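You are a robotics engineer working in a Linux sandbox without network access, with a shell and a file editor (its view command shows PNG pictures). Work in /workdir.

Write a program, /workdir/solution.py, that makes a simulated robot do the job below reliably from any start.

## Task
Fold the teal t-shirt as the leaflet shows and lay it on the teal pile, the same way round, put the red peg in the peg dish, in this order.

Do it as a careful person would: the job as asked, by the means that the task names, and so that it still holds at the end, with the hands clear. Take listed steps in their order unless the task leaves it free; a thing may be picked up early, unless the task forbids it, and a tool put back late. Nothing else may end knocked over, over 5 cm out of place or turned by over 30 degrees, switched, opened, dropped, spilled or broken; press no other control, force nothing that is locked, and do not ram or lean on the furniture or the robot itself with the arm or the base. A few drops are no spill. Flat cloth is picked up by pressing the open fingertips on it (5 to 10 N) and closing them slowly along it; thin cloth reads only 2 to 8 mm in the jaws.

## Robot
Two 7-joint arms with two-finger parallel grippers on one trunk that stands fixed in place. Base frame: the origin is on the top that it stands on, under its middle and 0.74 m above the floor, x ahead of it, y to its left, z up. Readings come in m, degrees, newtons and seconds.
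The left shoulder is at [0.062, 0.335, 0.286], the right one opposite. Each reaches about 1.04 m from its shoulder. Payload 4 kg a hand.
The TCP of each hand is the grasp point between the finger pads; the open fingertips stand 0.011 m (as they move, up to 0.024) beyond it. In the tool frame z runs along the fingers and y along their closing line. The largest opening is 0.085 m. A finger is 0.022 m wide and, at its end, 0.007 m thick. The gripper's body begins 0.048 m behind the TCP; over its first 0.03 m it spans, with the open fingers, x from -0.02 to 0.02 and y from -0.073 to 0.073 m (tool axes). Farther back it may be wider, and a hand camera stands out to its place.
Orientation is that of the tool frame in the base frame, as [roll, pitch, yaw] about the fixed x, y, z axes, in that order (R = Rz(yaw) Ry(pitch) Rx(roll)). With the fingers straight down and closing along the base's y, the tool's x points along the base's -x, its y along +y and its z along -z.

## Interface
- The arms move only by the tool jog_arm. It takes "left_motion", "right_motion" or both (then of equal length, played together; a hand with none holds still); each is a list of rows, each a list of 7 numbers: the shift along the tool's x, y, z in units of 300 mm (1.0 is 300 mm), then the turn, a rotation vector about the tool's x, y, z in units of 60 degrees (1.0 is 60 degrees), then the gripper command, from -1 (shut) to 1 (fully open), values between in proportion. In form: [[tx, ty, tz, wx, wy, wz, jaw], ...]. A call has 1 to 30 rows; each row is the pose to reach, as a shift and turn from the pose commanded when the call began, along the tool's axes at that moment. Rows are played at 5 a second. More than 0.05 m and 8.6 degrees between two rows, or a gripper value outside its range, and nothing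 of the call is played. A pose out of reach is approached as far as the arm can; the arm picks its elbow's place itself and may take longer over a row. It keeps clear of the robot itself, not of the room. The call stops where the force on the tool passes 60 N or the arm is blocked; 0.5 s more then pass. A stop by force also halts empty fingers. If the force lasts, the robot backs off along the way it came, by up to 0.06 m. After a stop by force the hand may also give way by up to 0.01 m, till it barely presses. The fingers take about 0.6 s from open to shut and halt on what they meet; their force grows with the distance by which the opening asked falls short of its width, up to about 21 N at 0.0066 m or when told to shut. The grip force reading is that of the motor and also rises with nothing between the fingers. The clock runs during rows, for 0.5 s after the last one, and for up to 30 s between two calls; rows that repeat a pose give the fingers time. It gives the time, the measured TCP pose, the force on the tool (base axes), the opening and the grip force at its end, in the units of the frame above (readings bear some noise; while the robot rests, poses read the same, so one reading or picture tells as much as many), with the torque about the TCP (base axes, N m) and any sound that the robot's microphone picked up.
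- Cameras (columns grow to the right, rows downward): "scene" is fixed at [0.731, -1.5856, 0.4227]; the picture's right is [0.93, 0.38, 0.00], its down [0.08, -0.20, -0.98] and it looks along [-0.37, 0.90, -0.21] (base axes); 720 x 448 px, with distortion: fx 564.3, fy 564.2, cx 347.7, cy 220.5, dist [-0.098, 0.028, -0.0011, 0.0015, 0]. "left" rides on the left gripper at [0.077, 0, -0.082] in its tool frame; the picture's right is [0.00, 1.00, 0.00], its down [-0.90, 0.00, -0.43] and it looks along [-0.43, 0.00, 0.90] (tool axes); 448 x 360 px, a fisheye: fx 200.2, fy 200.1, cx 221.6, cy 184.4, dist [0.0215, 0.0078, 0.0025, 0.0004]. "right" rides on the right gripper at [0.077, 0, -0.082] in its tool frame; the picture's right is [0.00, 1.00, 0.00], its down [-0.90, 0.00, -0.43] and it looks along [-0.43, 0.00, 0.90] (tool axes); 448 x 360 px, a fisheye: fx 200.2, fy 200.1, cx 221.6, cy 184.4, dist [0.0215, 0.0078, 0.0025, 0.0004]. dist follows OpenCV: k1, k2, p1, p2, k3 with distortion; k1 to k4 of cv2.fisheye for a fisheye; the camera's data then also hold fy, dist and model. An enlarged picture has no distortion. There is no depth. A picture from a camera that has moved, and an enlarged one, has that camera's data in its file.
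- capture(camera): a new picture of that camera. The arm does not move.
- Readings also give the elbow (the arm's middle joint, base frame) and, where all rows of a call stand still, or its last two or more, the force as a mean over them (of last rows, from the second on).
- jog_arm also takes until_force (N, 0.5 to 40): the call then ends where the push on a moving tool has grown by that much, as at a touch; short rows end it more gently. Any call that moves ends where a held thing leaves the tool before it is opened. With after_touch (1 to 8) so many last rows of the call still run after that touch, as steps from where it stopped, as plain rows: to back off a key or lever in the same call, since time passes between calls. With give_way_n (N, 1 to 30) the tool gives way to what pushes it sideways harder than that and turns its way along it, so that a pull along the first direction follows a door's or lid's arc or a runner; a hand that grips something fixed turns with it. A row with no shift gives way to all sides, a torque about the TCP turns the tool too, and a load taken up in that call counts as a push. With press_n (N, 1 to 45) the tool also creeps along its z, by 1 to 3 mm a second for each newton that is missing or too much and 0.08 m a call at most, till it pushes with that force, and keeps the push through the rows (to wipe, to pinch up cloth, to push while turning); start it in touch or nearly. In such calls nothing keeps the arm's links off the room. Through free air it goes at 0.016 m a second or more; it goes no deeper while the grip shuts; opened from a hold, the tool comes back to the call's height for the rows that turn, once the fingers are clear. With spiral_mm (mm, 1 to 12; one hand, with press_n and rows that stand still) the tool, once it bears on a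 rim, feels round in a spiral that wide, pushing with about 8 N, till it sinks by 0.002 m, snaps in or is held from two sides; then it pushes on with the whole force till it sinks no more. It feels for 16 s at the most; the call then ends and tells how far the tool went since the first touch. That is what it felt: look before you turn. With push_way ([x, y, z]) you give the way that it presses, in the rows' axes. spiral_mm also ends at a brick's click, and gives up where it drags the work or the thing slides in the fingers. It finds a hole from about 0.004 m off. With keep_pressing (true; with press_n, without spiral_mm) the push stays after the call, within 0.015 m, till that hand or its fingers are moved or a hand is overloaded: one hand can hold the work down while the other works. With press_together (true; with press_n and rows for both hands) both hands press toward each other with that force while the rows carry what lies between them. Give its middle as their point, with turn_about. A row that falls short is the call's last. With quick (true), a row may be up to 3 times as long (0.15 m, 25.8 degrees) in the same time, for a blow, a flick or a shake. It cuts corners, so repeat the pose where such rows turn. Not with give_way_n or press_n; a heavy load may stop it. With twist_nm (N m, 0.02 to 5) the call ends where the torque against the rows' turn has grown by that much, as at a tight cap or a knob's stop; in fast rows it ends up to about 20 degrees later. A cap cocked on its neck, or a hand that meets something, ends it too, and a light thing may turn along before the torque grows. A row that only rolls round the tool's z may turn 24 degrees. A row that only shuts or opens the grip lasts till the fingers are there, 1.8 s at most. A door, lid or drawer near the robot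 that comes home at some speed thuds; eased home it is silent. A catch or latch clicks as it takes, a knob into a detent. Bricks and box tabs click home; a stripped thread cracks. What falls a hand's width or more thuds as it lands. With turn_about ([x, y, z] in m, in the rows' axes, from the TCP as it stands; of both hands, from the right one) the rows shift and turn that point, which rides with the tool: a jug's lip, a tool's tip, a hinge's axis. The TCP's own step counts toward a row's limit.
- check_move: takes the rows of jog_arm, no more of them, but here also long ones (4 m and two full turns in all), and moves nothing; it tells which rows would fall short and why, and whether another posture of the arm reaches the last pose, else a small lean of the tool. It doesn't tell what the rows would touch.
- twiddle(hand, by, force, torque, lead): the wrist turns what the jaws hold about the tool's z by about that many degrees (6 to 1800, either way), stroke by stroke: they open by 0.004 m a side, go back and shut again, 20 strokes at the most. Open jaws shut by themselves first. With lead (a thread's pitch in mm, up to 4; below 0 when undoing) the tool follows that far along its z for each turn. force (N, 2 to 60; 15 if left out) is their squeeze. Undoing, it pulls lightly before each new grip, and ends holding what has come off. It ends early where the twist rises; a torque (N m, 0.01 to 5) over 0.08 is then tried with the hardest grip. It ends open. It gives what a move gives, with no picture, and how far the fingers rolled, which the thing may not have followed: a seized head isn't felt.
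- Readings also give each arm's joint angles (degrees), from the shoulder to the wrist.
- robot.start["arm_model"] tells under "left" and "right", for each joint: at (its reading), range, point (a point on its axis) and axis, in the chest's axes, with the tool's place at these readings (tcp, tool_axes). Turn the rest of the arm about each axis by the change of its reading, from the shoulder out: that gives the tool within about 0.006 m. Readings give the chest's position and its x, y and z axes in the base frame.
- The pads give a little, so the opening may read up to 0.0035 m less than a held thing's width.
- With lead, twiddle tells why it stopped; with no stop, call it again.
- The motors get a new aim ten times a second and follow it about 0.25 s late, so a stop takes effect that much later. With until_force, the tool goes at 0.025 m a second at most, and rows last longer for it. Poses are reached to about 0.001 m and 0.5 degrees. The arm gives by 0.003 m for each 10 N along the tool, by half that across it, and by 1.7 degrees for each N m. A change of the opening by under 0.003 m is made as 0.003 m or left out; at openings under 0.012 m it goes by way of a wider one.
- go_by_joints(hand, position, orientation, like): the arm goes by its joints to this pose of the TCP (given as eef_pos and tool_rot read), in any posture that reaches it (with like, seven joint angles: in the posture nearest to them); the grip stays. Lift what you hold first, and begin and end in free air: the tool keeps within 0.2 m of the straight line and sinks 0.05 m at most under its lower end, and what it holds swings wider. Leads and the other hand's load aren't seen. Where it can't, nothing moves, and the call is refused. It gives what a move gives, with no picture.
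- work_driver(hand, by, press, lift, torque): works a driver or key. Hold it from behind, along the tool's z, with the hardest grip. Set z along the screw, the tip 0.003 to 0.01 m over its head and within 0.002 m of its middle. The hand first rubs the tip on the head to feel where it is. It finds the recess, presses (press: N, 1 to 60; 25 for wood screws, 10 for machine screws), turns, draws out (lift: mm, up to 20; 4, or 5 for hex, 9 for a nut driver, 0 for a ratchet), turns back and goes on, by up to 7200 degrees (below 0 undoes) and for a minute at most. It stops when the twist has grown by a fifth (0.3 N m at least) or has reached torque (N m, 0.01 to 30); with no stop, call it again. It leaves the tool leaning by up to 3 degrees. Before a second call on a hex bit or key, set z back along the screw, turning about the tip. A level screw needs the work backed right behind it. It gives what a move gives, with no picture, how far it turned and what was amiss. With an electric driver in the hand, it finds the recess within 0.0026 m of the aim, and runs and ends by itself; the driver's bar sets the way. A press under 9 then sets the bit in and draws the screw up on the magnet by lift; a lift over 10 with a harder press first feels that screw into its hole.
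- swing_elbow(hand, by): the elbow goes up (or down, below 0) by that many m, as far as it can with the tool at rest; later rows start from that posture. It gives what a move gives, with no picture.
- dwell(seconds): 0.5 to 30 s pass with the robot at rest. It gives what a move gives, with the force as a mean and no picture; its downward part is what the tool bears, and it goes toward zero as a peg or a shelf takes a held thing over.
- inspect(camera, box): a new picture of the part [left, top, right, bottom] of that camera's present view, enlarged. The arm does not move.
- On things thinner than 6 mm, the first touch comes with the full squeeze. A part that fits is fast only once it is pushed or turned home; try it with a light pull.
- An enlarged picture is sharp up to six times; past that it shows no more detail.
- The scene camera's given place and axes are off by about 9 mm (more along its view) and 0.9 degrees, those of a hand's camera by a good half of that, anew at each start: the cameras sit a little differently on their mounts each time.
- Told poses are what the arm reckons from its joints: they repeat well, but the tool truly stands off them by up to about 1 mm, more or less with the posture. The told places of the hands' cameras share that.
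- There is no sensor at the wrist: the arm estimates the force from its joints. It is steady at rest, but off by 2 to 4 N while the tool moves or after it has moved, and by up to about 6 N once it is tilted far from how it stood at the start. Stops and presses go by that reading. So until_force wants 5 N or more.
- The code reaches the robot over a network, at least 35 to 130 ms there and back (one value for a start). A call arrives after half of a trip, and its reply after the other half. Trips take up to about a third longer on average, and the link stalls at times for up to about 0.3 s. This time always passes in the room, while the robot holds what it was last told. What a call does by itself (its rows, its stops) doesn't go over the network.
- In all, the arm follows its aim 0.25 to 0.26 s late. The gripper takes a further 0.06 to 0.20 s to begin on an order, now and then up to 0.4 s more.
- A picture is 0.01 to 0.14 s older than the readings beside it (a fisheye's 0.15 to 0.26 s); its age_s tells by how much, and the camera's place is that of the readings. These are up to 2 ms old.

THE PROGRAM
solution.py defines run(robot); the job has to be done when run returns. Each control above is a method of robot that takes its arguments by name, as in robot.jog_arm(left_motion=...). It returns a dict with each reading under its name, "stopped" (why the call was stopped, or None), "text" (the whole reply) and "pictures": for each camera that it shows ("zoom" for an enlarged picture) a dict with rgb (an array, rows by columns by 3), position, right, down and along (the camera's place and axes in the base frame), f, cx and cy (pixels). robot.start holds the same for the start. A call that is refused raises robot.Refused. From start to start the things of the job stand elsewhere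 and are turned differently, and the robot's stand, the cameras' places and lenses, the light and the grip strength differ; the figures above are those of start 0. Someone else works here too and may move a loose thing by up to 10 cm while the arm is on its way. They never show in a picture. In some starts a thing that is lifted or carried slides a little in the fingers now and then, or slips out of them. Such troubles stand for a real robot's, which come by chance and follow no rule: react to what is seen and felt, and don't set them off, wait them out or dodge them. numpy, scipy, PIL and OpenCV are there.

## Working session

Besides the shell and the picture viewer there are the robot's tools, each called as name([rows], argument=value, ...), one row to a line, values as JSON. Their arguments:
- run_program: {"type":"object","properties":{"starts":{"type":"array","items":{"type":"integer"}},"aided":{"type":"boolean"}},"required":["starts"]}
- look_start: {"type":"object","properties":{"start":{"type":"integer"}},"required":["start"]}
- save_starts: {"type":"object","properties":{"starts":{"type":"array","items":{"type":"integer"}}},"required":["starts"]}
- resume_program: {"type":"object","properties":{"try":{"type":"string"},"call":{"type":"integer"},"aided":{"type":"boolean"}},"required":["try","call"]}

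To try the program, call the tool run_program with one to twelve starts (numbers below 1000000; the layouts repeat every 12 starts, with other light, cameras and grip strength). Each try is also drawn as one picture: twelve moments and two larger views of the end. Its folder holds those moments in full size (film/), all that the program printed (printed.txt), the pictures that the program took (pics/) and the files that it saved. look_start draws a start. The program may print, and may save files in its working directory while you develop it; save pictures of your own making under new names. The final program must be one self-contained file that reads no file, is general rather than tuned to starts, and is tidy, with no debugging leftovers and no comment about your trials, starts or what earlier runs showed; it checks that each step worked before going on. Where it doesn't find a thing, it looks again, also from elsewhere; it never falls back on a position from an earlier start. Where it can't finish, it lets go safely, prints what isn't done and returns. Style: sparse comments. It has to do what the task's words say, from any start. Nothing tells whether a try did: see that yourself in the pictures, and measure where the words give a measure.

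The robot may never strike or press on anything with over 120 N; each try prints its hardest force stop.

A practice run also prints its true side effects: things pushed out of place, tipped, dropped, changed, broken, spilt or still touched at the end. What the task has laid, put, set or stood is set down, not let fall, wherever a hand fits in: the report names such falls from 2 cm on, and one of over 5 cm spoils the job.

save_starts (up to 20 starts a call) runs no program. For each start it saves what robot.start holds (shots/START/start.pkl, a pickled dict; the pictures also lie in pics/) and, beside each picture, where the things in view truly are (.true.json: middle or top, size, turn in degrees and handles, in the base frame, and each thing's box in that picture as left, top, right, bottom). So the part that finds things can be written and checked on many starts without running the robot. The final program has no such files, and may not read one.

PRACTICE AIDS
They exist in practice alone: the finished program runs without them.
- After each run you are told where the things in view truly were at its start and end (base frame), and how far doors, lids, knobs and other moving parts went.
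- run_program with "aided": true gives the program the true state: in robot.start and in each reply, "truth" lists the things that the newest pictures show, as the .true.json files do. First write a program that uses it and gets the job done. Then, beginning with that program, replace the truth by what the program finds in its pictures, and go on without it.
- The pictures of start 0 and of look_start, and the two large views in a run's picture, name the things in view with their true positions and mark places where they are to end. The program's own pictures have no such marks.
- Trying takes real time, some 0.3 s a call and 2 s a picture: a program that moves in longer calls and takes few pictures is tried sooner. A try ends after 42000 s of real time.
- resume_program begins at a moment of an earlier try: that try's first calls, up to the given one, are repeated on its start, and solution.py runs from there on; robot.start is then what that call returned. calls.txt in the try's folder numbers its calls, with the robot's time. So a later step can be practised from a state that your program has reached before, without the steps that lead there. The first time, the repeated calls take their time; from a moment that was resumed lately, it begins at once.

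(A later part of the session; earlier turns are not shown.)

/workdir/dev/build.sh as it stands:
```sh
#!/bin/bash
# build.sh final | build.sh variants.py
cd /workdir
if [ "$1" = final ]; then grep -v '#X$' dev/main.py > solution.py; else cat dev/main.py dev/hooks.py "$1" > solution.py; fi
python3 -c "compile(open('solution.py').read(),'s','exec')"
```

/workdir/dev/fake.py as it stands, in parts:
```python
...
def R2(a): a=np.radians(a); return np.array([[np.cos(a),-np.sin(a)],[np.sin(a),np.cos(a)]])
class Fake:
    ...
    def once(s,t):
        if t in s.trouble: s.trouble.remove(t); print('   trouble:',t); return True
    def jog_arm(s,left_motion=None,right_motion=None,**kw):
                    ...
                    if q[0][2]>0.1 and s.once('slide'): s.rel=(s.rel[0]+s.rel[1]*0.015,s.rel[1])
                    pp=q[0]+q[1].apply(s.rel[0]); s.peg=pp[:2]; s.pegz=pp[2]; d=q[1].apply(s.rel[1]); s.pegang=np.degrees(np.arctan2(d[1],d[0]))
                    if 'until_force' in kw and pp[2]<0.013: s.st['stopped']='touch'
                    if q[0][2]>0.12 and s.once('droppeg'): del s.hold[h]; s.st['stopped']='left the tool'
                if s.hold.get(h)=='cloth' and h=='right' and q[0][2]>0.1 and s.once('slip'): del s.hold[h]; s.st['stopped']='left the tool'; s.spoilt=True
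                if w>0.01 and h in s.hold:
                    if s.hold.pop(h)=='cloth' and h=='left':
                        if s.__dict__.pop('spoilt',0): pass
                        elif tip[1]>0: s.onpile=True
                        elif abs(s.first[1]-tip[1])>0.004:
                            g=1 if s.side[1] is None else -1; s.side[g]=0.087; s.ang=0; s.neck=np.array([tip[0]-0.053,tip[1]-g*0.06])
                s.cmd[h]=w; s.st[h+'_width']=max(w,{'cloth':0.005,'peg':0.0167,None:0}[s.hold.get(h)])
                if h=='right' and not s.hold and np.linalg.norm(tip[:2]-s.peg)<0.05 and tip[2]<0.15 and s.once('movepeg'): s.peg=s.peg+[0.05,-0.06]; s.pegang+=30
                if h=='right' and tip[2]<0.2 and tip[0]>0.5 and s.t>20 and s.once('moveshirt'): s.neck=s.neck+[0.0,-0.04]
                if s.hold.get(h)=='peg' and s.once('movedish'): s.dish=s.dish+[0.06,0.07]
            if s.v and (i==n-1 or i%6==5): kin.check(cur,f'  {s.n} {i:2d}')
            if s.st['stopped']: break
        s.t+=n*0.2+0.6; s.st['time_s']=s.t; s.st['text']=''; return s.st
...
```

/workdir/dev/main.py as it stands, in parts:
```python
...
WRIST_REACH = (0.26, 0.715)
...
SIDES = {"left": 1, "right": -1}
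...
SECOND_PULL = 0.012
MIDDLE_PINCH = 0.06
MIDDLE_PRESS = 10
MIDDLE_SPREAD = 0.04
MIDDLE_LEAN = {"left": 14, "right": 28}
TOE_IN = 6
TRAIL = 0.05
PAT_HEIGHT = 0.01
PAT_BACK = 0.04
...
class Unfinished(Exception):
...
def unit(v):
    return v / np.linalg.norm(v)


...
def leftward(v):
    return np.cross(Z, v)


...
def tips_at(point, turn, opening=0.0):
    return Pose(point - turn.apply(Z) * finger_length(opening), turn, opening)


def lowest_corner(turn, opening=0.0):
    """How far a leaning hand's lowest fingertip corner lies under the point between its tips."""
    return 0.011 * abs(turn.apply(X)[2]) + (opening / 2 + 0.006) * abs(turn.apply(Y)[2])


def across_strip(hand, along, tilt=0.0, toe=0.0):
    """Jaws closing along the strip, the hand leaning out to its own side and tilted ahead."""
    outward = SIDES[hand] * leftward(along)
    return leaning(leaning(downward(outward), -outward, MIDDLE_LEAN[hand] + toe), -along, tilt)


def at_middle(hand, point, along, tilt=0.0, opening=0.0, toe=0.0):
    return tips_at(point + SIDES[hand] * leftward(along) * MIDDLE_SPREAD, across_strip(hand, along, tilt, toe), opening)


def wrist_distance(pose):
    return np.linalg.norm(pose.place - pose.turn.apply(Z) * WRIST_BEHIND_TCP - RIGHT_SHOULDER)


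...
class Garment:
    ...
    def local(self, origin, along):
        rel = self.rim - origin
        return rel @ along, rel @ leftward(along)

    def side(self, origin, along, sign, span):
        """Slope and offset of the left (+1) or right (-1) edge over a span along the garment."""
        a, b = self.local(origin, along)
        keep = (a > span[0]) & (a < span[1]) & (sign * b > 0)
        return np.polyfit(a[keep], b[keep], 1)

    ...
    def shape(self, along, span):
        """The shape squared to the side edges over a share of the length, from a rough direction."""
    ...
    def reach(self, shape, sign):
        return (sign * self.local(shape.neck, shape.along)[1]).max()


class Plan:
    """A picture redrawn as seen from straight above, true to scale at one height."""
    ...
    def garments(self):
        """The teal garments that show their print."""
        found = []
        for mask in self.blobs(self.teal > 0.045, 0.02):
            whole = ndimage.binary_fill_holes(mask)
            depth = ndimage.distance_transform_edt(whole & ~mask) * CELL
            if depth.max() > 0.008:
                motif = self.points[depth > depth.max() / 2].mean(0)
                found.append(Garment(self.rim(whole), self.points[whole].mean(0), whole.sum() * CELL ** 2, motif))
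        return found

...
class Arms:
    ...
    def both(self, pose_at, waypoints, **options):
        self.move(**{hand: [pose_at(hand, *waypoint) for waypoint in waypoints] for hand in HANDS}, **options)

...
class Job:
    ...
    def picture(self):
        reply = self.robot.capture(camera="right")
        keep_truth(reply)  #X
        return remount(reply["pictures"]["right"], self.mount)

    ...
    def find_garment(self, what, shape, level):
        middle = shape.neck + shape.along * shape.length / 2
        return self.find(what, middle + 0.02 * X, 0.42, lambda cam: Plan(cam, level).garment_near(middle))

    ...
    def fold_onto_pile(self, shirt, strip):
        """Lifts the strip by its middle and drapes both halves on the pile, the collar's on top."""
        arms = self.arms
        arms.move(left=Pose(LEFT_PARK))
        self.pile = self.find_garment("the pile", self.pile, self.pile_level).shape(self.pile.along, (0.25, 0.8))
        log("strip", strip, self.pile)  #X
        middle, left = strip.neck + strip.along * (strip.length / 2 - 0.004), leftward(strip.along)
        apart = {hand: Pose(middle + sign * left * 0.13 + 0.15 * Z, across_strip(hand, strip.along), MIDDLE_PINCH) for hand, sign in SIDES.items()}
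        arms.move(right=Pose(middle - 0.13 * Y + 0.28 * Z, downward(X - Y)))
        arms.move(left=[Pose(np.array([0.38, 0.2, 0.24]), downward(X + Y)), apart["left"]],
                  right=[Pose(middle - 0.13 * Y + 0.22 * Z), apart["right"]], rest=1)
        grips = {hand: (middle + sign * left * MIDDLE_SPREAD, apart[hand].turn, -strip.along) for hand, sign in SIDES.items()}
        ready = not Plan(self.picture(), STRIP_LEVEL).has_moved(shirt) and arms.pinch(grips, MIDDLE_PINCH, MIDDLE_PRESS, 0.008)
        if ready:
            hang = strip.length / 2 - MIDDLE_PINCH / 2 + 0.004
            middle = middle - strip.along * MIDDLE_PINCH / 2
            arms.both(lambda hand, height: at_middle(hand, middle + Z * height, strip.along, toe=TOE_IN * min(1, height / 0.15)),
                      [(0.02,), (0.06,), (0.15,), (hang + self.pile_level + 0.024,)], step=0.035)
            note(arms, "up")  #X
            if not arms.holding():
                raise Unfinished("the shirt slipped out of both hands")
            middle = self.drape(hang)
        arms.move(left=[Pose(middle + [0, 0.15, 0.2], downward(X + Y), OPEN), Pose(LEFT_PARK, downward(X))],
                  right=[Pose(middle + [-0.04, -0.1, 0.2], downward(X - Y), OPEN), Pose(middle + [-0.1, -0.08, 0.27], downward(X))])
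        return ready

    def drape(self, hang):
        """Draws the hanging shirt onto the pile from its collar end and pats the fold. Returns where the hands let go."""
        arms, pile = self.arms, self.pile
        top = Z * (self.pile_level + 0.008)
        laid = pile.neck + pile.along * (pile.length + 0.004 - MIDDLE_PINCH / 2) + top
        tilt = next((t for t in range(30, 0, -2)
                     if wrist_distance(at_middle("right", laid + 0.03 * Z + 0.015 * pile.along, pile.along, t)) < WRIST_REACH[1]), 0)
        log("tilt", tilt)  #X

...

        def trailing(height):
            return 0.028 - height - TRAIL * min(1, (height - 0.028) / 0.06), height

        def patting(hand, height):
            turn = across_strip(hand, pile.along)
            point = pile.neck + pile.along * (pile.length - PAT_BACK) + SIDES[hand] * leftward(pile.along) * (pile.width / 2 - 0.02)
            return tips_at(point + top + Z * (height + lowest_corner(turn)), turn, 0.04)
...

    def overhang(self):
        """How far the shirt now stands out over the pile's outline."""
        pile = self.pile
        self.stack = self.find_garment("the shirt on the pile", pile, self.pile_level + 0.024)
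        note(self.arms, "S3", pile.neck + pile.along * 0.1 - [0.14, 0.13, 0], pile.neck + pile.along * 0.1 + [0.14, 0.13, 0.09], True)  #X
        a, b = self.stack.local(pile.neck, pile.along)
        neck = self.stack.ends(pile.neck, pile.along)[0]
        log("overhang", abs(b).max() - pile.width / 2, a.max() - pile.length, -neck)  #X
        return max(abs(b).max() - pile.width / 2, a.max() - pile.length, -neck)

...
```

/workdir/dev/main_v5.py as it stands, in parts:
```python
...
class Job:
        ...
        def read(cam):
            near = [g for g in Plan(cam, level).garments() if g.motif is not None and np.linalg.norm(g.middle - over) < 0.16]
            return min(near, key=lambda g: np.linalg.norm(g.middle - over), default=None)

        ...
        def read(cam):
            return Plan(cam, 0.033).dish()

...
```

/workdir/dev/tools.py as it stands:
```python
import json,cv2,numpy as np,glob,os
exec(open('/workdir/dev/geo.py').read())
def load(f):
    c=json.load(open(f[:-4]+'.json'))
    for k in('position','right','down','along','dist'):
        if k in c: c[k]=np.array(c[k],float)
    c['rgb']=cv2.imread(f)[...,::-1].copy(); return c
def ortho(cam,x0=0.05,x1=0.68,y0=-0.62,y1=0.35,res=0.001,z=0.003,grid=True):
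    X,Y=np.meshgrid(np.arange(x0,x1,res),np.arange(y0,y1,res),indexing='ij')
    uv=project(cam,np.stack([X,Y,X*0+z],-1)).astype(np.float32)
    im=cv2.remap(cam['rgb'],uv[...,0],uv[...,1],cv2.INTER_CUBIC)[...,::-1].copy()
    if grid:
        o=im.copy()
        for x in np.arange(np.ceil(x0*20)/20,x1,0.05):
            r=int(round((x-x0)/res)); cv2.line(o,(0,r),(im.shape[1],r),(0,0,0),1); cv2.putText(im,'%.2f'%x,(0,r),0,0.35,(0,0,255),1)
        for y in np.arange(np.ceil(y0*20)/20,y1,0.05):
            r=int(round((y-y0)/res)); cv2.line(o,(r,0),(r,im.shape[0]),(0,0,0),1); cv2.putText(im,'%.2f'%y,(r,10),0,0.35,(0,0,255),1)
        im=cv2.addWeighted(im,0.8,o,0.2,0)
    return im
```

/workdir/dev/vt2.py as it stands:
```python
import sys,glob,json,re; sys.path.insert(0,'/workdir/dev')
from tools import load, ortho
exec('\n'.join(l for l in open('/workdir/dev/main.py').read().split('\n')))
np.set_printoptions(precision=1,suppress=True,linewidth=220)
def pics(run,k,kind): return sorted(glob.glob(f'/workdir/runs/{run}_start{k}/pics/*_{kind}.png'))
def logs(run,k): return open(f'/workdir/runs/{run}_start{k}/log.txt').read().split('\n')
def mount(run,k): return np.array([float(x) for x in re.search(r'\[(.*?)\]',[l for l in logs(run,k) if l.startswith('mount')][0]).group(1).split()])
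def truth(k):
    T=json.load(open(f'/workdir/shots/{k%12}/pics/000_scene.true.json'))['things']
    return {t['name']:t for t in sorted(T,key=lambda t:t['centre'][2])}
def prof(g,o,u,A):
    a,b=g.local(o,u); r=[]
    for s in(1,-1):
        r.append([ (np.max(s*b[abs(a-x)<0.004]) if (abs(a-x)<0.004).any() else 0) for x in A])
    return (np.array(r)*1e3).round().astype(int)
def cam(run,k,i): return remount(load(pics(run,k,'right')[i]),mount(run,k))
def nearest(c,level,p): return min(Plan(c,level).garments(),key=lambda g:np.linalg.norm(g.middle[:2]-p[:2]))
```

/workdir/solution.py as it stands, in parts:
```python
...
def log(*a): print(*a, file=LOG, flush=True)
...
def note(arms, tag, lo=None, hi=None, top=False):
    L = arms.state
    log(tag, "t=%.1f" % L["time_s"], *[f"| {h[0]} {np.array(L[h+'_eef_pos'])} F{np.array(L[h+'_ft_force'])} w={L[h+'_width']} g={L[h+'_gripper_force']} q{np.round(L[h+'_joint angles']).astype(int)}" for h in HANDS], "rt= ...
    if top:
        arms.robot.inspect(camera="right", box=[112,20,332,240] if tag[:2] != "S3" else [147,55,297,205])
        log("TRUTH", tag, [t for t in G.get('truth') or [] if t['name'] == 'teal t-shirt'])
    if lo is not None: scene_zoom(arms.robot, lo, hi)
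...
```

View /workdir/pics/z.png

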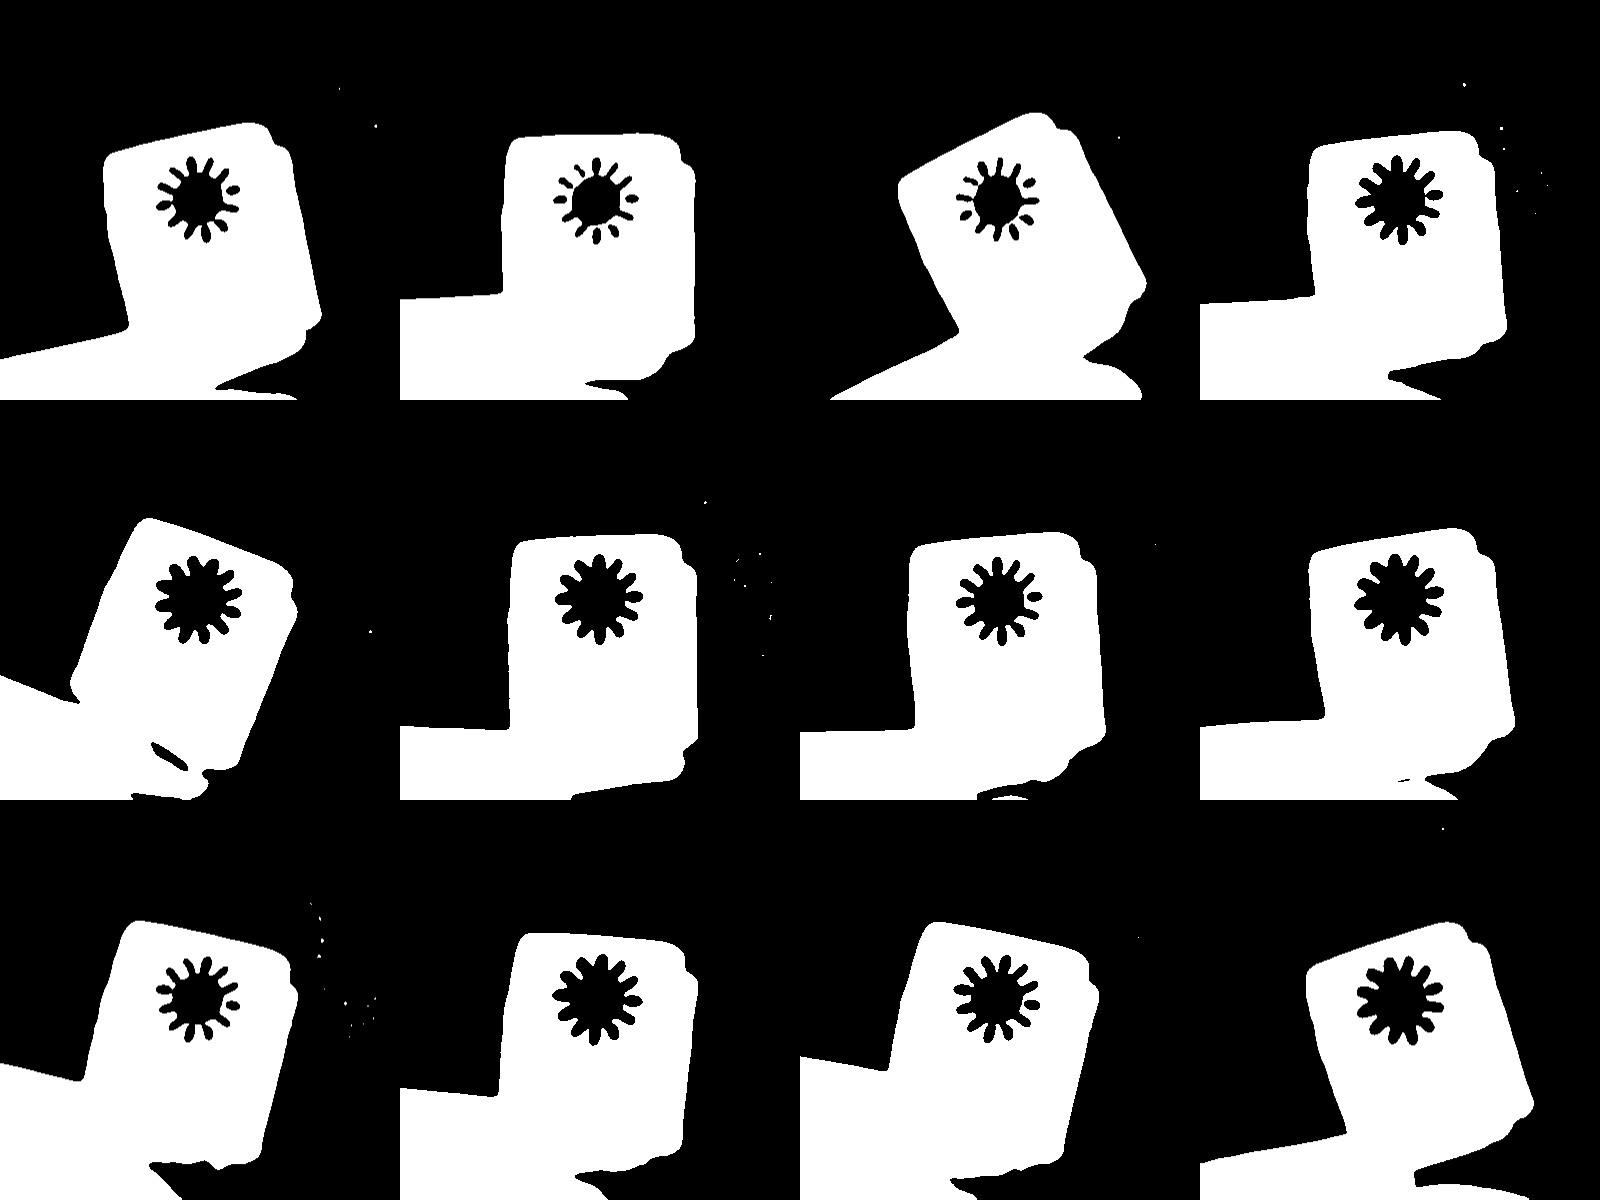

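```bash
cd /workdir/dev; cat > t3.py <<'E'
exec(open('vt2.py').read())
run=sys.argv[1]; ix=int(sys.argv[2])
A=np.arange(-0.09,0.101,0.021)
for k in map(int,sys.argv[3:]):
    T=truth(k); p=T['folded teal t-shirt']; c=np.array([*p['centre'][:2],0]); a=np.radians(p['yaw']-90); d=np.array([np.cos(a),np.sin(a),0])
    g=nearest(cam(run,k,ix),0.06,c); P=prof(g,c,d,A); a_,b_=g.local(c,d)
    print(k,logs(run,k)[0][:135]); print('   L',P[0],'R',P[1],'W',P[0]+P[1],'len',round(a_.min()*1e3),round(a_.max()*1e3))
E
python3 t3.py 013 13 $(seq 12 23)
```

```text
12 0 {'MIDDLE_SPREAD': 0.035, 'TOE_IN': 5, 'MIDDLE_PINCH': 0.05, 'TRAIL': 0.045, 'PAT_HEIGHT': 0.007, 'PAT_BACK': 0.035} [0.425, -0.3395, 
   L [83 87 90 89 88 87 86 87 87 85] R [98 99 98 96 94 91 88 87 87 83] W [181 186 188 185 182 178 174 174 174 168] len -110 115
13 1 {'MIDDLE_SPREAD': 0.042, 'TOE_IN': 5, 'MIDDLE_PINCH': 0.06, 'TRAIL': 0.045, 'PAT_HEIGHT': 0.007, 'PAT_BACK': 0.035} [0.4609, -0.2894,
   L [83 88 90 91 90 89 89 87 88 87] R [89 96 97 96 95 94 92 91 90 92] W [172 184 187 187 185 183 181 178 178 179] len -110 120
14 2 {'MIDDLE_SPREAD': 0.035, 'TOE_IN': 9, 'MIDDLE_PINCH': 0.06, 'TRAIL': 0.045, 'PAT_HEIGHT': 0.007, 'PAT_BACK': 0.035} [0.3885, -0.4827,
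   L [88 93 94 95 95 94 92 91 92 90] R [88 89 90 90 89 88 88 87 89 89] W [176 182 184 185 184 182 180 178 181 179] len -108 115
15 3 {'MIDDLE_SPREAD': 0.042, 'TOE_IN': 9, 'MIDDLE_PINCH': 0.05, 'TRAIL': 0.045, 'PAT_HEIGHT': 0.007, 'PAT_BACK': 0.05} [0.3861, -0.4487, 
   L [82 84 85 87 86 88 86 86 86 84] R [96 96 96 95 93 91 90 88 87 87] W [178 180 181 182 179 179 176 174 173 171] len -106 115
16 4 {'MIDDLE_SPREAD': 0.035, 'TOE_IN': 5, 'MIDDLE_PINCH': 0.06, 'TRAIL': 0.06, 'PAT_HEIGHT': 0.007, 'PAT_BACK': 0.05} [0.4701, -0.5832, 0
   L [89 91 90 89 88 87 85 83 80 81] R [86 87 87 85 83 82 82 82 80 78] W [175 178 177 174 171 169 167 165 160 159] len -112 111
17 5 {'MIDDLE_SPREAD': 0.042, 'TOE_IN': 5, 'MIDDLE_PINCH': 0.05, 'TRAIL': 0.06, 'PAT_HEIGHT': 0.007, 'PAT_BACK': 0.05} [0.4319, -0.3908, 0
   L [96 98 97 95 93 93 91 90 86 87] R [103 105 102  99  95  91  87  85  84  80] W [199 203 199 194 188 184 178 175 170 167] len -115 112
18 6 {'MIDDLE_SPREAD': 0.035, 'TOE_IN': 9, 'MIDDLE_PINCH': 0.05, 'TRAIL': 0.06, 'PAT_HEIGHT': 0.011, 'PAT_BACK': 0.035} [0.4382, -0.3209, 
   L [85 89 90 90 89 88 87 89 90 89] R [99 99 98 97 93 91 88 85 86 86] W [184 188 188 187 182 179 175 174 176 175] len -113 113
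19 7 {'MIDDLE_SPREAD': 0.042, 'TOE_IN': 9, 'MIDDLE_PINCH': 0.06, 'TRAIL': 0.06, 'PAT_HEIGHT': 0.011, 'PAT_BACK': 0.035} [0.4769, -0.3877, 
   L [92 97 97 96 93 91 89 86 84 82] R [ 92 101  99  96  93  90  88  85  87  85] W [184 198 196 192 186 181 177 171 171 167] len -110 112
20 8 {'MIDDLE_SPREAD': 0.035, 'TOE_IN': 5, 'MIDDLE_PINCH': 0.05, 'TRAIL': 0.045, 'PAT_HEIGHT': 0.011, 'PAT_BACK': 0.035} [0.4366, -0.4601,
   L [ 96 101 101  99  97  93  90  91  89  90] R [93 95 95 94 92 90 90 89 89 90] W [189 196 196 193 189 183 180 180 178 180] len -112 114
21 9 {'MIDDLE_SPREAD': 0.042, 'TOE_IN': 5, 'MIDDLE_PINCH': 0.06, 'TRAIL': 0.045, 'PAT_HEIGHT': 0.011, 'PAT_BACK': 0.05} [0.4065, -0.3603, 
   L [94 98 98 97 94 91 90 88 86 87] R [95 97 96 95 91 89 87 87 89 90] W [189 195 194 192 185 180 177 175 175 177] len -109 110
22 10 {'MIDDLE_SPREAD': 0.035, 'TOE_IN': 9, 'MIDDLE_PINCH': 0.06, 'TRAIL': 0.045, 'PAT_HEIGHT': 0.011, 'PAT_BACK': 0.05} [0.4637, -0.413, 
   L [83 86 88 88 86 87 87 89 88 89] R [85 86 87 90 90 89 89 88 89 90] W [168 172 175 178 176 176 176 177 177 179] len -114 113
23 11 {'MIDDLE_SPREAD': 0.042, 'TOE_IN': 9, 'MIDDLE_PINCH': 0.05, 'TRAIL': 0.045, 'PAT_HEIGHT': 0.011, 'PAT_BACK': 0.05} [0.4496, -0.4089,
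   L [84 95 96 95 94 91 89 86 85 81] R [93 98 99 98 94 93 91 90 86 86] W [177 193 195 193 188 184 180 176 171 167] len -104 113
```

```bash
cd /workdir/dev; cp main.py main_013.py; python3 - <<'E'
s=open('main.py').read()
def rep(a,b):
    global s
    assert s.count(a)==1,(s.count(a),a); s=s.replace(a,b)
rep('''MIDDLE_PINCH = 0.06''','''MIDDLE_PINCH = 0.055''')
rep('''MIDDLE_SPREAD = 0.04''','''MIDDLE_SPREAD = 0.037''')
rep('''TRAIL = 0.05''','''TRAIL = 0.055''')
rep('''PAT_HEIGHT = 0.01''','''PAT_HEIGHT = 0.009''')
rep('''                motif = self.points[depth > depth.max() / 2].mean(0)
''','''                cores = ndimage.label(depth > depth.max() / 2)[0]
                motif = self.points[cores == cores.flat[depth.argmax()]].mean(0)
''')
rep('''        self.pile = self.find_garment("the pile", self.pile, self.pile_level).shape(self.pile.along, (0.25, 0.8))
''','''        pile = self.find_garment("the pile", self.pile, self.pile_level)
        self.pile = pile.shape(self.pile.along, (0.25, 0.8))
''')
rep('''            middle = self.drape(hang)
''','''            self.carry(hang, (pile.motif - self.pile.neck) @ self.pile.along)
            middle = self.drape(hang)
''')
i=s.index('    def drape(self, hang):'); j=s.index('    def overhang(self):')
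s=s[:i]+'''    def fold_edge(self):
        """Where the hands are to let the shirt's middle crease go."""
        pile = self.pile
        return pile.neck + pile.along * (pile.length + 0.002 - MIDDLE_PINCH / 2) + Z * (self.pile_level + 0.008)

    def over_pile(self, hand, ahead, height, share=1.0, opening=0.0):
        """A hand's pose relative to the fold's place, tilted by a share of what the right arm can reach."""
        edge, along = self.fold_edge(), self.pile.along
        farthest = edge + 0.03 * Z + 0.015 * along
        tilt = next((t for t in range(30, 0, -2) if wrist_distance(at_middle("right", farthest, along, t)) < WRIST_REACH[1]), 0)
        return at_middle(hand, edge + along * ahead + Z * height, along, tilt * share, opening, TOE_IN * min(1, height / 0.1))

    def carry(self, hang, neck_to_print):
        """Brings the hanging shirt to the pile's collar end, and follows the pile if it has been moved."""
        for back in (0, 0, 0.05, 0.05):
            self.arms.both(self.over_pile, [(trailing(hang - 0.02) - 0.035 - back, hang + 0.016, 0.3)], step=0.035)
            pile = self.pile
            motif = pile.neck + pile.along * neck_to_print
            for seen in Plan(self.picture(), self.pile_level, (motif - 0.2, motif + 0.2)).garments():
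                shift = np.linalg.norm(seen.motif - motif)
                log("pile shift", shift)  #X
                if shift < 0.012:
                    return
                if shift < 0.13:
                    slope = np.mean([seen.side(seen.motif, pile.along, sign, (-0.05, 0.04))[0] for sign in (1, -1)])
                    along = unit(pile.along + leftward(pile.along) * slope)
                    self.pile = pile._replace(neck=seen.motif - along * neck_to_print, along=along)
        raise Unfinished("lost sight of the pile")

    def drape(self, hang):
        """Draws the hanging shirt onto the pile and pats the fold. Returns where the hands let go."""
        arms, pile = self.arms, self.pile

        def patting(hand, height):
            turn = across_strip(hand, pile.along)
            point = pile.neck + pile.along * (pile.length - PAT_BACK) + SIDES[hand] * leftward(pile.along) * (pile.width / 2 - 0.02)
            return tips_at(point + Z * (self.pile_level + 0.008 + height + lowest_corner(turn)), turn, 0.04)

        first = trailing(hang - 0.02)
        arms.both(self.over_pile, [(first - 0.02, hang - 0.012, 0.5), (first, hang - 0.02, 0.7), (trailing(0.12), 0.12, 0.9),
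                                   (trailing(0.088), 0.088)], step=0.025)
        note(arms, "lay1", (0.2, 0, 0), (0.6, 0.33, 0.18))  #X
        arms.both(self.over_pile, [(trailing(height), height) for height in (0.06, 0.04, 0.028)], step=0.025)
        note(arms, "lay2")  #X
        arms.both(self.over_pile, [(0.002, 0.03, 1, 0.025), (0.004, 0.031, 1, 0.038), (0.008, 0.032, 1, 0.04),
                                   (0.02, 0.045, 0.8, 0.04), (0.02, 0.075, 0.5, 0.04)])
        arms.both(patting, [(0.065,), (0.035,), (PAT_HEIGHT,)], step=0.03, rest=2)
        note(arms, "pat")  #X
        arms.both(patting, [(0.08,)], step=0.03)
        return self.fold_edge()

'''+s[j:]
rep('''def wrist_distance(pose):''','''def trailing(height):
    """How far ahead of their last place the hands are at a height, so that the cloth trails and does not buckle."""
    return 0.028 - height - TRAIL * min(1, (height - 0.028) / 0.06)


def wrist_distance(pose):''')
open('main.py','w').write(s)
f=open('fake.py').read()
f=f.replace("                if s.hold.get(h)=='peg' and s.once('movedish')","                if s.hold.get(h)=='cloth' and s.side[-1] and tip[2]>0.2 and s.once('movepile'): s.pile=s.pile+[-0.04,-0.06]; s.pang+=12\n                if s.hold.get(h)=='peg' and s.once('movedish')")
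f=f.replace("elif tip[1]>0: s.onpile=True","elif tip[1]>0: s.onpile=True; print('   laid',((tip[:2]-s.pile)@R2(s.pang)).round(3))")
open('fake.py','w').write(f)
E
./build.sh final; python3 fake.py 0 0,movepile 4,miss 2,slip 5,movepeg 1,movedish 3,droppeg 6,slide 8,moveshirt; awk 'length>130' ../solution.py | wc -l; python3 -m pyflakes ../solution.py 2>&1 | head
```

```text
   laid [0.085 0.037]
0 sim 118 calls 51 cpu 2.7 on pile True peg-dish [-0.001  0.   ] held {} unused set()
   trouble: movepile
   laid [0.085 0.037]
0,movepile sim 120 calls 52 cpu 2.7 on pile True peg-dish [-0.001  0.   ] held {} unused set()
   trouble: miss
   laid [0.085 0.037]
4,miss sim 127 calls 53 cpu 2.7 on pile True peg-dish [-0.001  0.   ] held {} unused set()
   trouble: slip
   laid [0.085 0.037]
2,slip sim 139 calls 60 cpu 3.0 on pile True peg-dish [-0.  0.] held {} unused set()
   laid [0.085 0.037]
   trouble: movepeg
5,movepeg sim 130 calls 57 cpu 2.6 on pile True peg-dish [-0.001 -0.001] held {} unused set()
   laid [0.084 0.036]
   trouble: movedish
1,movedish sim 120 calls 51 cpu 2.5 on pile True peg-dish [-0.001 -0.   ] held {} unused set()
   laid [0.085 0.037]
   trouble: droppeg
3,droppeg sim 133 calls 61 cpu 2.8 on pile True peg-dish [-0.001  0.   ] held {} unused set()
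   laid [0.085 0.037]
   trouble: slide
6,slide sim 120 calls 51 cpu 2.7 on pile True peg-dish [0.001 0.   ] held {} unused set()
   trouble: moveshirt
   laid [0.085 0.037]
8,moveshirt sim 130 calls 54 cpu 2.8 on pile True peg-dish [ 0. -0.] held {} unused set()
11
python3.13: No module named pyflakes
```

```bash
cd /workdir/dev; python3 - <<'E'
s=open('main.py').read()
a='''        arms.both(self.over_pile, [(first - 0.02, hang - 0.012, 0.5), (first, hang - 0.02, 0.7), (trailing(0.12), 0.12, 0.9),
                                   (trailing(0.088), 0.088)], step=0.025)
'''
b='''        arms.both(self.over_pile, [(first - 0.035, hang + 0.016, 0.3), (first - 0.02, hang - 0.012, 0.5), (first, hang - 0.02, 0.7),
                                   (trailing(0.12), 0.12, 0.9), (trailing(0.088), 0.088)], step=0.025)
'''
assert a in s
open('main.py','w').write(s.replace(a,b))
E
./build.sh final; python3 fake.py 0 7,movepile; grep -nE "log\(|note\(|short\(|truth|variant|#X" ../solution.py; wc -l ../solution.py; cp ../solution.py final_a.py
```

```text
   laid [0.085 0.037]
0 sim 119 calls 51 cpu 2.7 on pile True peg-dish [-0.001  0.   ] held {} unused set()
   trouble: movepile
   laid [0.085 0.037]
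7,movepile sim 124 calls 52 cpu 2.6 on pile True peg-dish [ 0. -0.] held {} unused set()
679 ../solution.py
```

run_program(starts=[24,25,26,27,28,29,30,31,32,33,34,35], aided=false)

```text
start 24: the program ran to its end; ended at 129 s after 71 calls; force stops 0; side effects: none; picture: runs/014_start24/film.png
truly, at the start (base frame, m): teal t-shirt middle [0.366, -0.292, 0.002], its own corners (two of the hem, then the upper outer ends) [[0.581, -0.48, 0.002], [0.612, -0.149, -0.001], [0.275, -0.031, 0.003], [0.228, -0.533, 0.003]], the middle of its top edge [0.164, -0.273, 0.002], 100% lying open; red peg middle [0.178, 0.017, 0.008], turned 166.0 degrees; peg dish middle [0.071, 0.179, 0.018], turned 102.0 degrees; folded teal t-shirt middle [0.396, 0.166, 0.031], turned 101.0 degrees; folded teal t-shirt middle [0.385, 0.153, 0.01], turned 99.0 degrees; washing basket middle [0.39, -0.71, 0.03], turned 90.0 degrees
truly, at the end (base frame, m): teal t-shirt middle [0.402, 0.165, 0.054], its own corners (two of the hem, then the upper outer ends) [[0.308, 0.119, 0.05], [0.291, 0.173, 0.048], [0.364, 0.151, 0.052], [0.351, 0.203, 0.059]], the middle of its top edge [0.296, 0.136, 0.049], 28% lying open; red peg middle [0.077, 0.175, 0.013], turned -179.0 degrees; peg dish middle [0.071, 0.179, 0.018], turned 102.0 degrees; folded teal t-shirt middle [0.396, 0.166, 0.031], turned 101.0 degrees; folded teal t-shirt middle [0.385, 0.153, 0.01], turned 99.0 degrees

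start 25: the program ran to its end; ended at 133 s after 71 calls; force stops 0; side effects: none; picture: runs/014_start25/film.png
truly, at the start (base frame, m): teal t-shirt middle [0.36, -0.309, 0.002], its own corners (two of the hem, then the upper outer ends) [[0.593, -0.473, 0.002], [0.59, -0.14, 0.002], [0.243, -0.058, 0.003], [0.248, -0.563, 0.003]], the middle of its top edge [0.157, -0.311, 0.002], 100% lying open; red peg middle [0.248, 0.06, 0.008], turned 9.0 degrees; peg dish middle [0.181, 0.198, 0.018], turned -110.0 degrees; folded teal t-shirt middle [0.459, 0.154, 0.031], turned 90.0 degrees; folded teal t-shirt middle [0.449, 0.151, 0.01], turned 87.0 degrees
truly, at the end (base frame, m): teal t-shirt middle [0.464, 0.151, 0.055], its own corners (two of the hem, then the upper outer ends) [[0.364, 0.132, 0.055], [0.361, 0.169, 0.055], [0.42, 0.144, 0.05], [0.423, 0.193, 0.056]], the middle of its top edge [0.352, 0.146, 0.054], 27% lying open; red peg middle [0.182, 0.202, 0.013], turned -1.0 degrees; peg dish middle [0.181, 0.198, 0.018], turned -110.0 degrees; folded teal t-shirt middle [0.459, 0.154, 0.031], turned 90.0 degrees; folded teal t-shirt middle [0.449, 0.151, 0.01], turned 87.0 degrees

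start 26: the program ran to its end; ended at 130 s after 71 calls; force stops 0; side effects: none; picture: runs/014_start26/film.png
truly, at the start (base frame, m): teal t-shirt middle [0.35, -0.302, 0.002], its own corners (two of the hem, then the upper outer ends) [[0.584, -0.465, 0.002], [0.578, -0.132, 0.002], [0.231, -0.052, 0.003], [0.239, -0.556, 0.003]], the middle of its top edge [0.147, -0.306, 0.002], 100% lying open; red peg middle [0.135, -0.026, 0.008], turned -19.0 degrees; peg dish middle [0.163, 0.155, 0.018], turned 121.0 degrees; folded teal t-shirt middle [0.42, 0.159, 0.031], turned 116.0 degrees; washing basket middle [0.39, -0.71, 0.03], turned 90.0 degrees; folded teal t-shirt middle [0.413, 0.154, 0.01], turned 113.0 degrees
truly, at the end (base frame, m): teal t-shirt middle [0.431, 0.163, 0.055], its own corners (two of the hem, then the upper outer ends) [[0.355, 0.096, 0.051], [0.317, 0.146, 0.046], [0.393, 0.138, 0.047], [0.375, 0.189, 0.059]], the middle of its top edge [0.333, 0.107, 0.045], 27% lying open; red peg middle [0.163, 0.15, 0.013], turned 0.0 degrees; peg dish middle [0.163, 0.155, 0.018], turned 121.0 degrees; folded teal t-shirt middle [0.42, 0.159, 0.031], turned 116.0 degrees; folded teal t-shirt middle [0.413, 0.154, 0.01], turned 113.0 degrees

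start 27: the program ran to its end; ended at 134 s after 71 calls; force stops 0; side effects: none; picture: runs/014_start27/film.png
truly, at the start (base frame, m): teal t-shirt middle [0.358, -0.275, 0.002], its own corners (two of the hem, then the upper outer ends) [[0.583, -0.45, 0.002], [0.595, -0.117, 0.002], [0.253, -0.019, 0.002], [0.234, -0.523, 0.003]], the middle of its top edge [0.155, -0.267, 0.002], 100% lying open; red peg middle [0.165, 0.018, 0.008], turned 167.0 degrees; peg dish middle [0.098, 0.151, 0.018], turned 89.0 degrees; folded teal t-shirt middle [0.429, 0.189, 0.031], turned 95.0 degrees; folded teal t-shirt middle [0.417, 0.182, 0.01], turned 92.0 degrees; washing basket middle [0.39, -0.71, 0.03], turned 90.0 degrees
truly, at the end (base frame, m): teal t-shirt middle [0.434, 0.19, 0.054], its own corners (two of the hem, then the upper outer ends) [[0.332, 0.138, 0.051], [0.325, 0.207, 0.051], [0.393, 0.181, 0.046], [0.396, 0.229, 0.054]], the middle of its top edge [0.325, 0.178, 0.052], 27% lying open; red peg middle [0.099, 0.146, 0.013], turned -179.0 degrees; peg dish middle [0.098, 0.151, 0.018], turned 89.0 degrees; folded teal t-shirt middle [0.429, 0.189, 0.031], turned 95.0 degrees; folded teal t-shirt middle [0.417, 0.182, 0.01], turned 92.0 degrees

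start 28: the program ran to its end; ended at 136 s after 71 calls; force stops 0; side effects: none; picture: runs/014_start28/film.png
truly, at the start (base frame, m): teal t-shirt middle [0.345, -0.292, 0.002], its own corners (two of the hem, then the upper outer ends) [[0.574, -0.461, 0.002], [0.578, -0.128, 0.002], [0.233, -0.038, 0.003], [0.227, -0.543, 0.003]], the middle of its top edge [0.142, -0.289, 0.002], 100% lying open; red peg middle [0.086, -0.051, 0.008], turned -90.0 degrees; peg dish middle [0.068, 0.19, 0.018], turned 79.0 degrees; folded teal t-shirt middle [0.387, 0.129, 0.031], turned 68.0 degrees; folded teal t-shirt middle [0.378, 0.125, 0.01], turned 66.0 degrees; washing basket middle [0.39, -0.71, 0.03], turned 90.0 degrees
truly, at the end (base frame, m): teal t-shirt middle [0.392, 0.126, 0.056], its own corners (two of the hem, then the upper outer ends) [[0.281, 0.133, 0.048], [0.303, 0.198, 0.052], [0.366, 0.146, 0.052], [0.376, 0.185, 0.067]], the middle of its top edge [0.29, 0.166, 0.048], 27% lying open; red peg middle [0.07, 0.186, 0.013], turned 1.0 degrees; peg dish middle [0.068, 0.19, 0.018], turned 79.0 degrees; folded teal t-shirt middle [0.387, 0.129, 0.031], turned 68.0 degrees; folded teal t-shirt middle [0.378, 0.125, 0.01], turned 66.0 degrees

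start 29: the program ran to its end; ended at 136 s after 71 calls; force stops 0; side effects: none; picture: runs/014_start29/film.png
truly, at the start (base frame, m): teal t-shirt middle [0.352, -0.29, 0.002], its own corners (two of the hem, then the upper outer ends) [[0.571, -0.472, 0.002], [0.594, -0.139, 0.002], [0.255, -0.03, 0.003], [0.22, -0.534, 0.003]], the middle of its top edge [0.149, -0.276, 0.002], 100% lying open; red peg middle [0.313, 0.0, 0.008], turned -156.0 degrees; peg dish middle [0.103, 0.147, 0.018], turned 175.0 degrees; folded teal t-shirt middle [0.413, 0.186, 0.031], turned 90.0 degrees; washing basket middle [0.39, -0.71, 0.03], turned 90.0 degrees; folded teal t-shirt middle [0.403, 0.183, 0.01], turned 88.0 degrees
truly, at the end (base frame, m): teal t-shirt middle [0.419, 0.185, 0.054], its own corners (two of the hem, then the upper outer ends) [[0.317, 0.151, 0.048], [0.311, 0.213, 0.05], [0.379, 0.188, 0.049], [0.381, 0.234, 0.056]], the middle of its top edge [0.309, 0.18, 0.048], 26% lying open; red peg middle [0.1, 0.148, 0.013], turned -179.0 degrees; peg dish middle [0.103, 0.147, 0.018], turned 175.0 degrees; folded teal t-shirt middle [0.413, 0.186, 0.031], turned 90.0 degrees; folded teal t-shirt middle [0.403, 0.183, 0.01], turned 88.0 degrees

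start 30: the program ran to its end; ended at 141 s after 71 calls; force stops 0; side effects: none; picture: runs/014_start30/film.png
truly, at the start (base frame, m): teal t-shirt middle [0.35, -0.308, 0.002], its own corners (two of the hem, then the upper outer ends) [[0.585, -0.47, 0.002], [0.578, -0.137, 0.002], [0.23, -0.058, 0.003], [0.24, -0.563, 0.003]], the middle of its top edge [0.147, -0.312, 0.002], 100% lying open; red peg middle [0.225, 0.048, 0.008], turned 59.0 degrees; peg dish middle [0.2, 0.234, 0.018], turned -22.0 degrees; folded teal t-shirt middle [0.445, 0.158, 0.031], turned 93.0 degrees; folded teal t-shirt middle [0.433, 0.152, 0.01], turned 91.0 degrees
truly, at the end (base frame, m): teal t-shirt middle [0.451, 0.154, 0.054], its own corners (two of the hem, then the upper outer ends) [[0.352, 0.106, 0.05], [0.343, 0.172, 0.05], [0.421, 0.153, 0.048], [0.396, 0.181, 0.06]], the middle of its top edge [0.34, 0.146, 0.049], 28% lying open; red peg middle [0.198, 0.237, 0.013], turned 0.0 degrees; peg dish middle [0.2, 0.234, 0.018], turned -22.0 degrees; folded teal t-shirt middle [0.445, 0.158, 0.031], turned 93.0 degrees; folded teal t-shirt middle [0.433, 0.152, 0.01], turned 91.0 degrees

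start 31: the program ran to its end; ended at 138 s after 71 calls; force stops 0; side effects: none; picture: runs/014_start31/film.png
truly, at the start (base frame, m): teal t-shirt middle [0.345, -0.269, 0.002], its own corners (two of the hem, then the upper outer ends) [[0.574, -0.439, 0.002], [0.579, -0.106, 0.002], [0.234, -0.015, 0.003], [0.226, -0.519, 0.003]], the middle of its top edge [0.142, -0.266, 0.002], 100% lying open; red peg middle [0.047, 0.095, 0.008], turned 101.0 degrees; peg dish middle [0.22, 0.175, 0.018], turned 90.0 degrees; folded teal t-shirt middle [0.446, 0.162, 0.031], turned 98.0 degrees; folded teal t-shirt middle [0.435, 0.153, 0.01], turned 95.0 degrees; washing basket middle [0.39, -0.71, 0.03], turned 90.0 degrees
truly, at the end (base frame, m): teal t-shirt middle [0.451, 0.163, 0.055], its own corners (two of the hem, then the upper outer ends) [[0.358, 0.119, 0.049], [0.342, 0.173, 0.051], [0.411, 0.147, 0.052], [0.417, 0.195, 0.054]], the middle of its top edge [0.344, 0.151, 0.043], 27% lying open; red peg middle [0.219, 0.175, 0.013], turned -15.0 degrees; peg dish middle [0.22, 0.175, 0.018], turned 90.0 degrees; folded teal t-shirt middle [0.446, 0.162, 0.031], turned 98.0 degrees; folded teal t-shirt middle [0.435, 0.153, 0.01], turned 95.0 degrees

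start 32: the program ran to its end; ended at 138 s after 71 calls; force stops 0; side effects: none; picture: runs/014_start32/film.png
truly, at the start (base frame, m): teal t-shirt middle [0.344, -0.289, 0.002], its own corners (two of the hem, then the upper outer ends) [[0.576, -0.455, 0.002], [0.575, -0.122, 0.002], [0.229, -0.037, 0.003], [0.229, -0.542, 0.003]], the middle of its top edge [0.141, -0.289, 0.002], 100% lying open; red peg middle [0.152, 0.009, 0.008], turned -81.0 degrees; peg dish middle [0.055, 0.164, 0.018], turned 47.0 degrees; folded teal t-shirt middle [0.421, 0.088, 0.031], turned 76.0 degrees; folded teal t-shirt middle [0.412, 0.088, 0.01], turned 73.0 degrees; washing basket middle [0.39, -0.71, 0.03], turned 90.0 degrees
truly, at the end (base frame, m): teal t-shirt middle [0.425, 0.082, 0.054], its own corners (two of the hem, then the upper outer ends) [[0.312, 0.055, 0.048], [0.327, 0.13, 0.053], [0.381, 0.092, 0.046], [0.38, 0.13, 0.055]], the middle of its top edge [0.319, 0.108, 0.052], 28% lying open; red peg middle [0.055, 0.163, 0.013], turned 0.0 degrees; peg dish middle [0.055, 0.164, 0.018], turned 47.0 degrees; folded teal t-shirt middle [0.421, 0.088, 0.031], turned 76.0 degrees; folded teal t-shirt middle [0.412, 0.088, 0.01], turned 73.0 degrees

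start 33: the program ran to its end; ended at 134 s after 71 calls; force stops 0; side effects: none; picture: runs/014_start33/film.png
truly, at the start (base frame, m): teal t-shirt middle [0.344, -0.261, 0.002], its own corners (two of the hem, then the upper outer ends) [[0.571, -0.433, 0.002], [0.579, -0.1, 0.002], [0.235, -0.006, 0.003], [0.223, -0.51, 0.003]], the middle of its top edge [0.141, -0.256, 0.002], 100% lying open; red peg middle [0.307, -0.002, 0.008], turned 155.0 degrees; peg dish middle [0.086, 0.128, 0.018], turned -4.0 degrees; folded teal t-shirt middle [0.44, 0.178, 0.031], turned 84.0 degrees; folded teal t-shirt middle [0.43, 0.181, 0.01], turned 81.0 degrees; washing basket middle [0.39, -0.71, 0.03], turned 90.0 degrees
truly, at the end (base frame, m): teal t-shirt middle [0.446, 0.177, 0.054], its own corners (two of the hem, then the upper outer ends) [[0.339, 0.16, 0.05], [0.343, 0.209, 0.05], [0.411, 0.184, 0.052], [0.42, 0.222, 0.056]], the middle of its top edge [0.337, 0.19, 0.05], 27% lying open; red peg middle [0.087, 0.125, 0.013], turned -179.0 degrees; peg dish middle [0.086, 0.128, 0.018], turned -4.0 degrees; folded teal t-shirt middle [0.44, 0.178, 0.031], turned 84.0 degrees; folded teal t-shirt middle [0.43, 0.181, 0.01], turned 81.0 degrees

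start 34: the program ran to its end; ended at 137 s after 71 calls; force stops 0; side effects: none; picture: runs/014_start34/film.png
truly, at the start (base frame, m): teal t-shirt middle [0.35, -0.287, 0.002], its own corners (two of the hem, then the upper outer ends) [[0.58, -0.455, 0.002], [0.583, -0.123, 0.002], [0.237, -0.034, 0.003], [0.233, -0.538, 0.003]], the middle of its top edge [0.147, -0.285, 0.002], 100% lying open; red peg middle [0.097, -0.041, 0.008], turned 148.0 degrees; peg dish middle [0.17, 0.187, 0.018], turned -64.0 degrees; washing basket middle [0.39, -0.71, 0.03], turned 90.0 degrees; folded teal t-shirt middle [0.423, 0.194, 0.031], turned 77.0 degrees; folded teal t-shirt middle [0.413, 0.195, 0.01], turned 74.0 degrees
truly, at the end (base frame, m): teal t-shirt middle [0.43, 0.194, 0.056], its own corners (two of the hem, then the upper outer ends) [[0.322, 0.185, 0.048], [0.334, 0.234, 0.05], [0.39, 0.185, 0.059], [0.407, 0.256, 0.056]], the middle of its top edge [0.328, 0.217, 0.043], 27% lying open; red peg middle [0.17, 0.187, 0.013], turned -149.0 degrees; peg dish middle [0.17, 0.187, 0.018], turned -64.0 degrees; folded teal t-shirt middle [0.423, 0.194, 0.031], turned 77.0 degrees; folded teal t-shirt middle [0.413, 0.195, 0.01], turned 74.0 degrees

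start 35: the program ran to its end; ended at 128 s after 71 calls; force stops 0; side effects: none; picture: runs/014_start35/film.png
truly, at the start (base frame, m): teal t-shirt middle [0.363, -0.275, 0.002], its own corners (two of the hem, then the upper outer ends) [[0.588, -0.45, 0.002], [0.6, -0.117, 0.002], [0.258, -0.018, 0.003], [0.239, -0.523, 0.003]], the middle of its top edge [0.16, -0.267, 0.002], 100% lying open; red peg middle [0.109, -0.014, 0.008], turned 178.0 degrees; peg dish middle [0.166, 0.169, 0.018], turned 99.0 degrees; folded teal t-shirt middle [0.433, 0.152, 0.031], turned 107.0 degrees; folded teal t-shirt middle [0.423, 0.14, 0.01], turned 104.0 degrees; washing basket middle [0.39, -0.71, 0.03], turned 90.0 degrees
truly, at the end (base frame, m): teal t-shirt middle [0.439, 0.153, 0.055], its own corners (two of the hem, then the upper outer ends) [[0.355, 0.084, 0.046], [0.33, 0.145, 0.049], [0.407, 0.149, 0.054], [0.383, 0.179, 0.059]], the middle of its top edge [0.334, 0.12, 0.045], 28% lying open; red peg middle [0.167, 0.166, 0.013], turned 150.0 degrees; peg dish middle [0.166, 0.169, 0.018], turned 99.0 degrees; folded teal t-shirt middle [0.433, 0.152, 0.031], turned 107.0 degrees; folded teal t-shirt middle [0.423, 0.14, 0.01], turned 104.0 degrees
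```

```bash
cd /workdir/dev; cmp ../solution.py final_a.py && echo same; ls ../runs/014_start24 ../runs/014_start24/film ../runs/014_start24/pics | grep -v json | tr '\n' ' '; for k in $(seq 24 35); do echo "== $k"; cat ../runs/014_start$k/printed.txt; done
```

```text
same
../runs/014_start24: calls.txt film film.png pics printed.txt solution.py  ../runs/014_start24/film: 00_0s.png 01_14s.png 02_27s.png 03_34s.png 04_46s.png 05_61s.png 06_75s.png 07_87s.png 08_99s.png 09_104s.png 10_117s.png 11_129s.png  ../runs/014_start24/pics: 000_left.png 000_right.png 000_scene.png 004_right.png 008_right.png 010_right.png 013_right.png 015_right.png 018_right.png 028_right.png 031_right.png 041_right.png 045_right.png 049_right.png 056_right.png 067_right.png 069_right.png 071_right.png 074_right.png 081_right.png 082_right.png 090_right.png == 24
== 25
== 26
== 27
== 28
== 29
== 30
== 31
== 32
== 33
== 34
== 35
```

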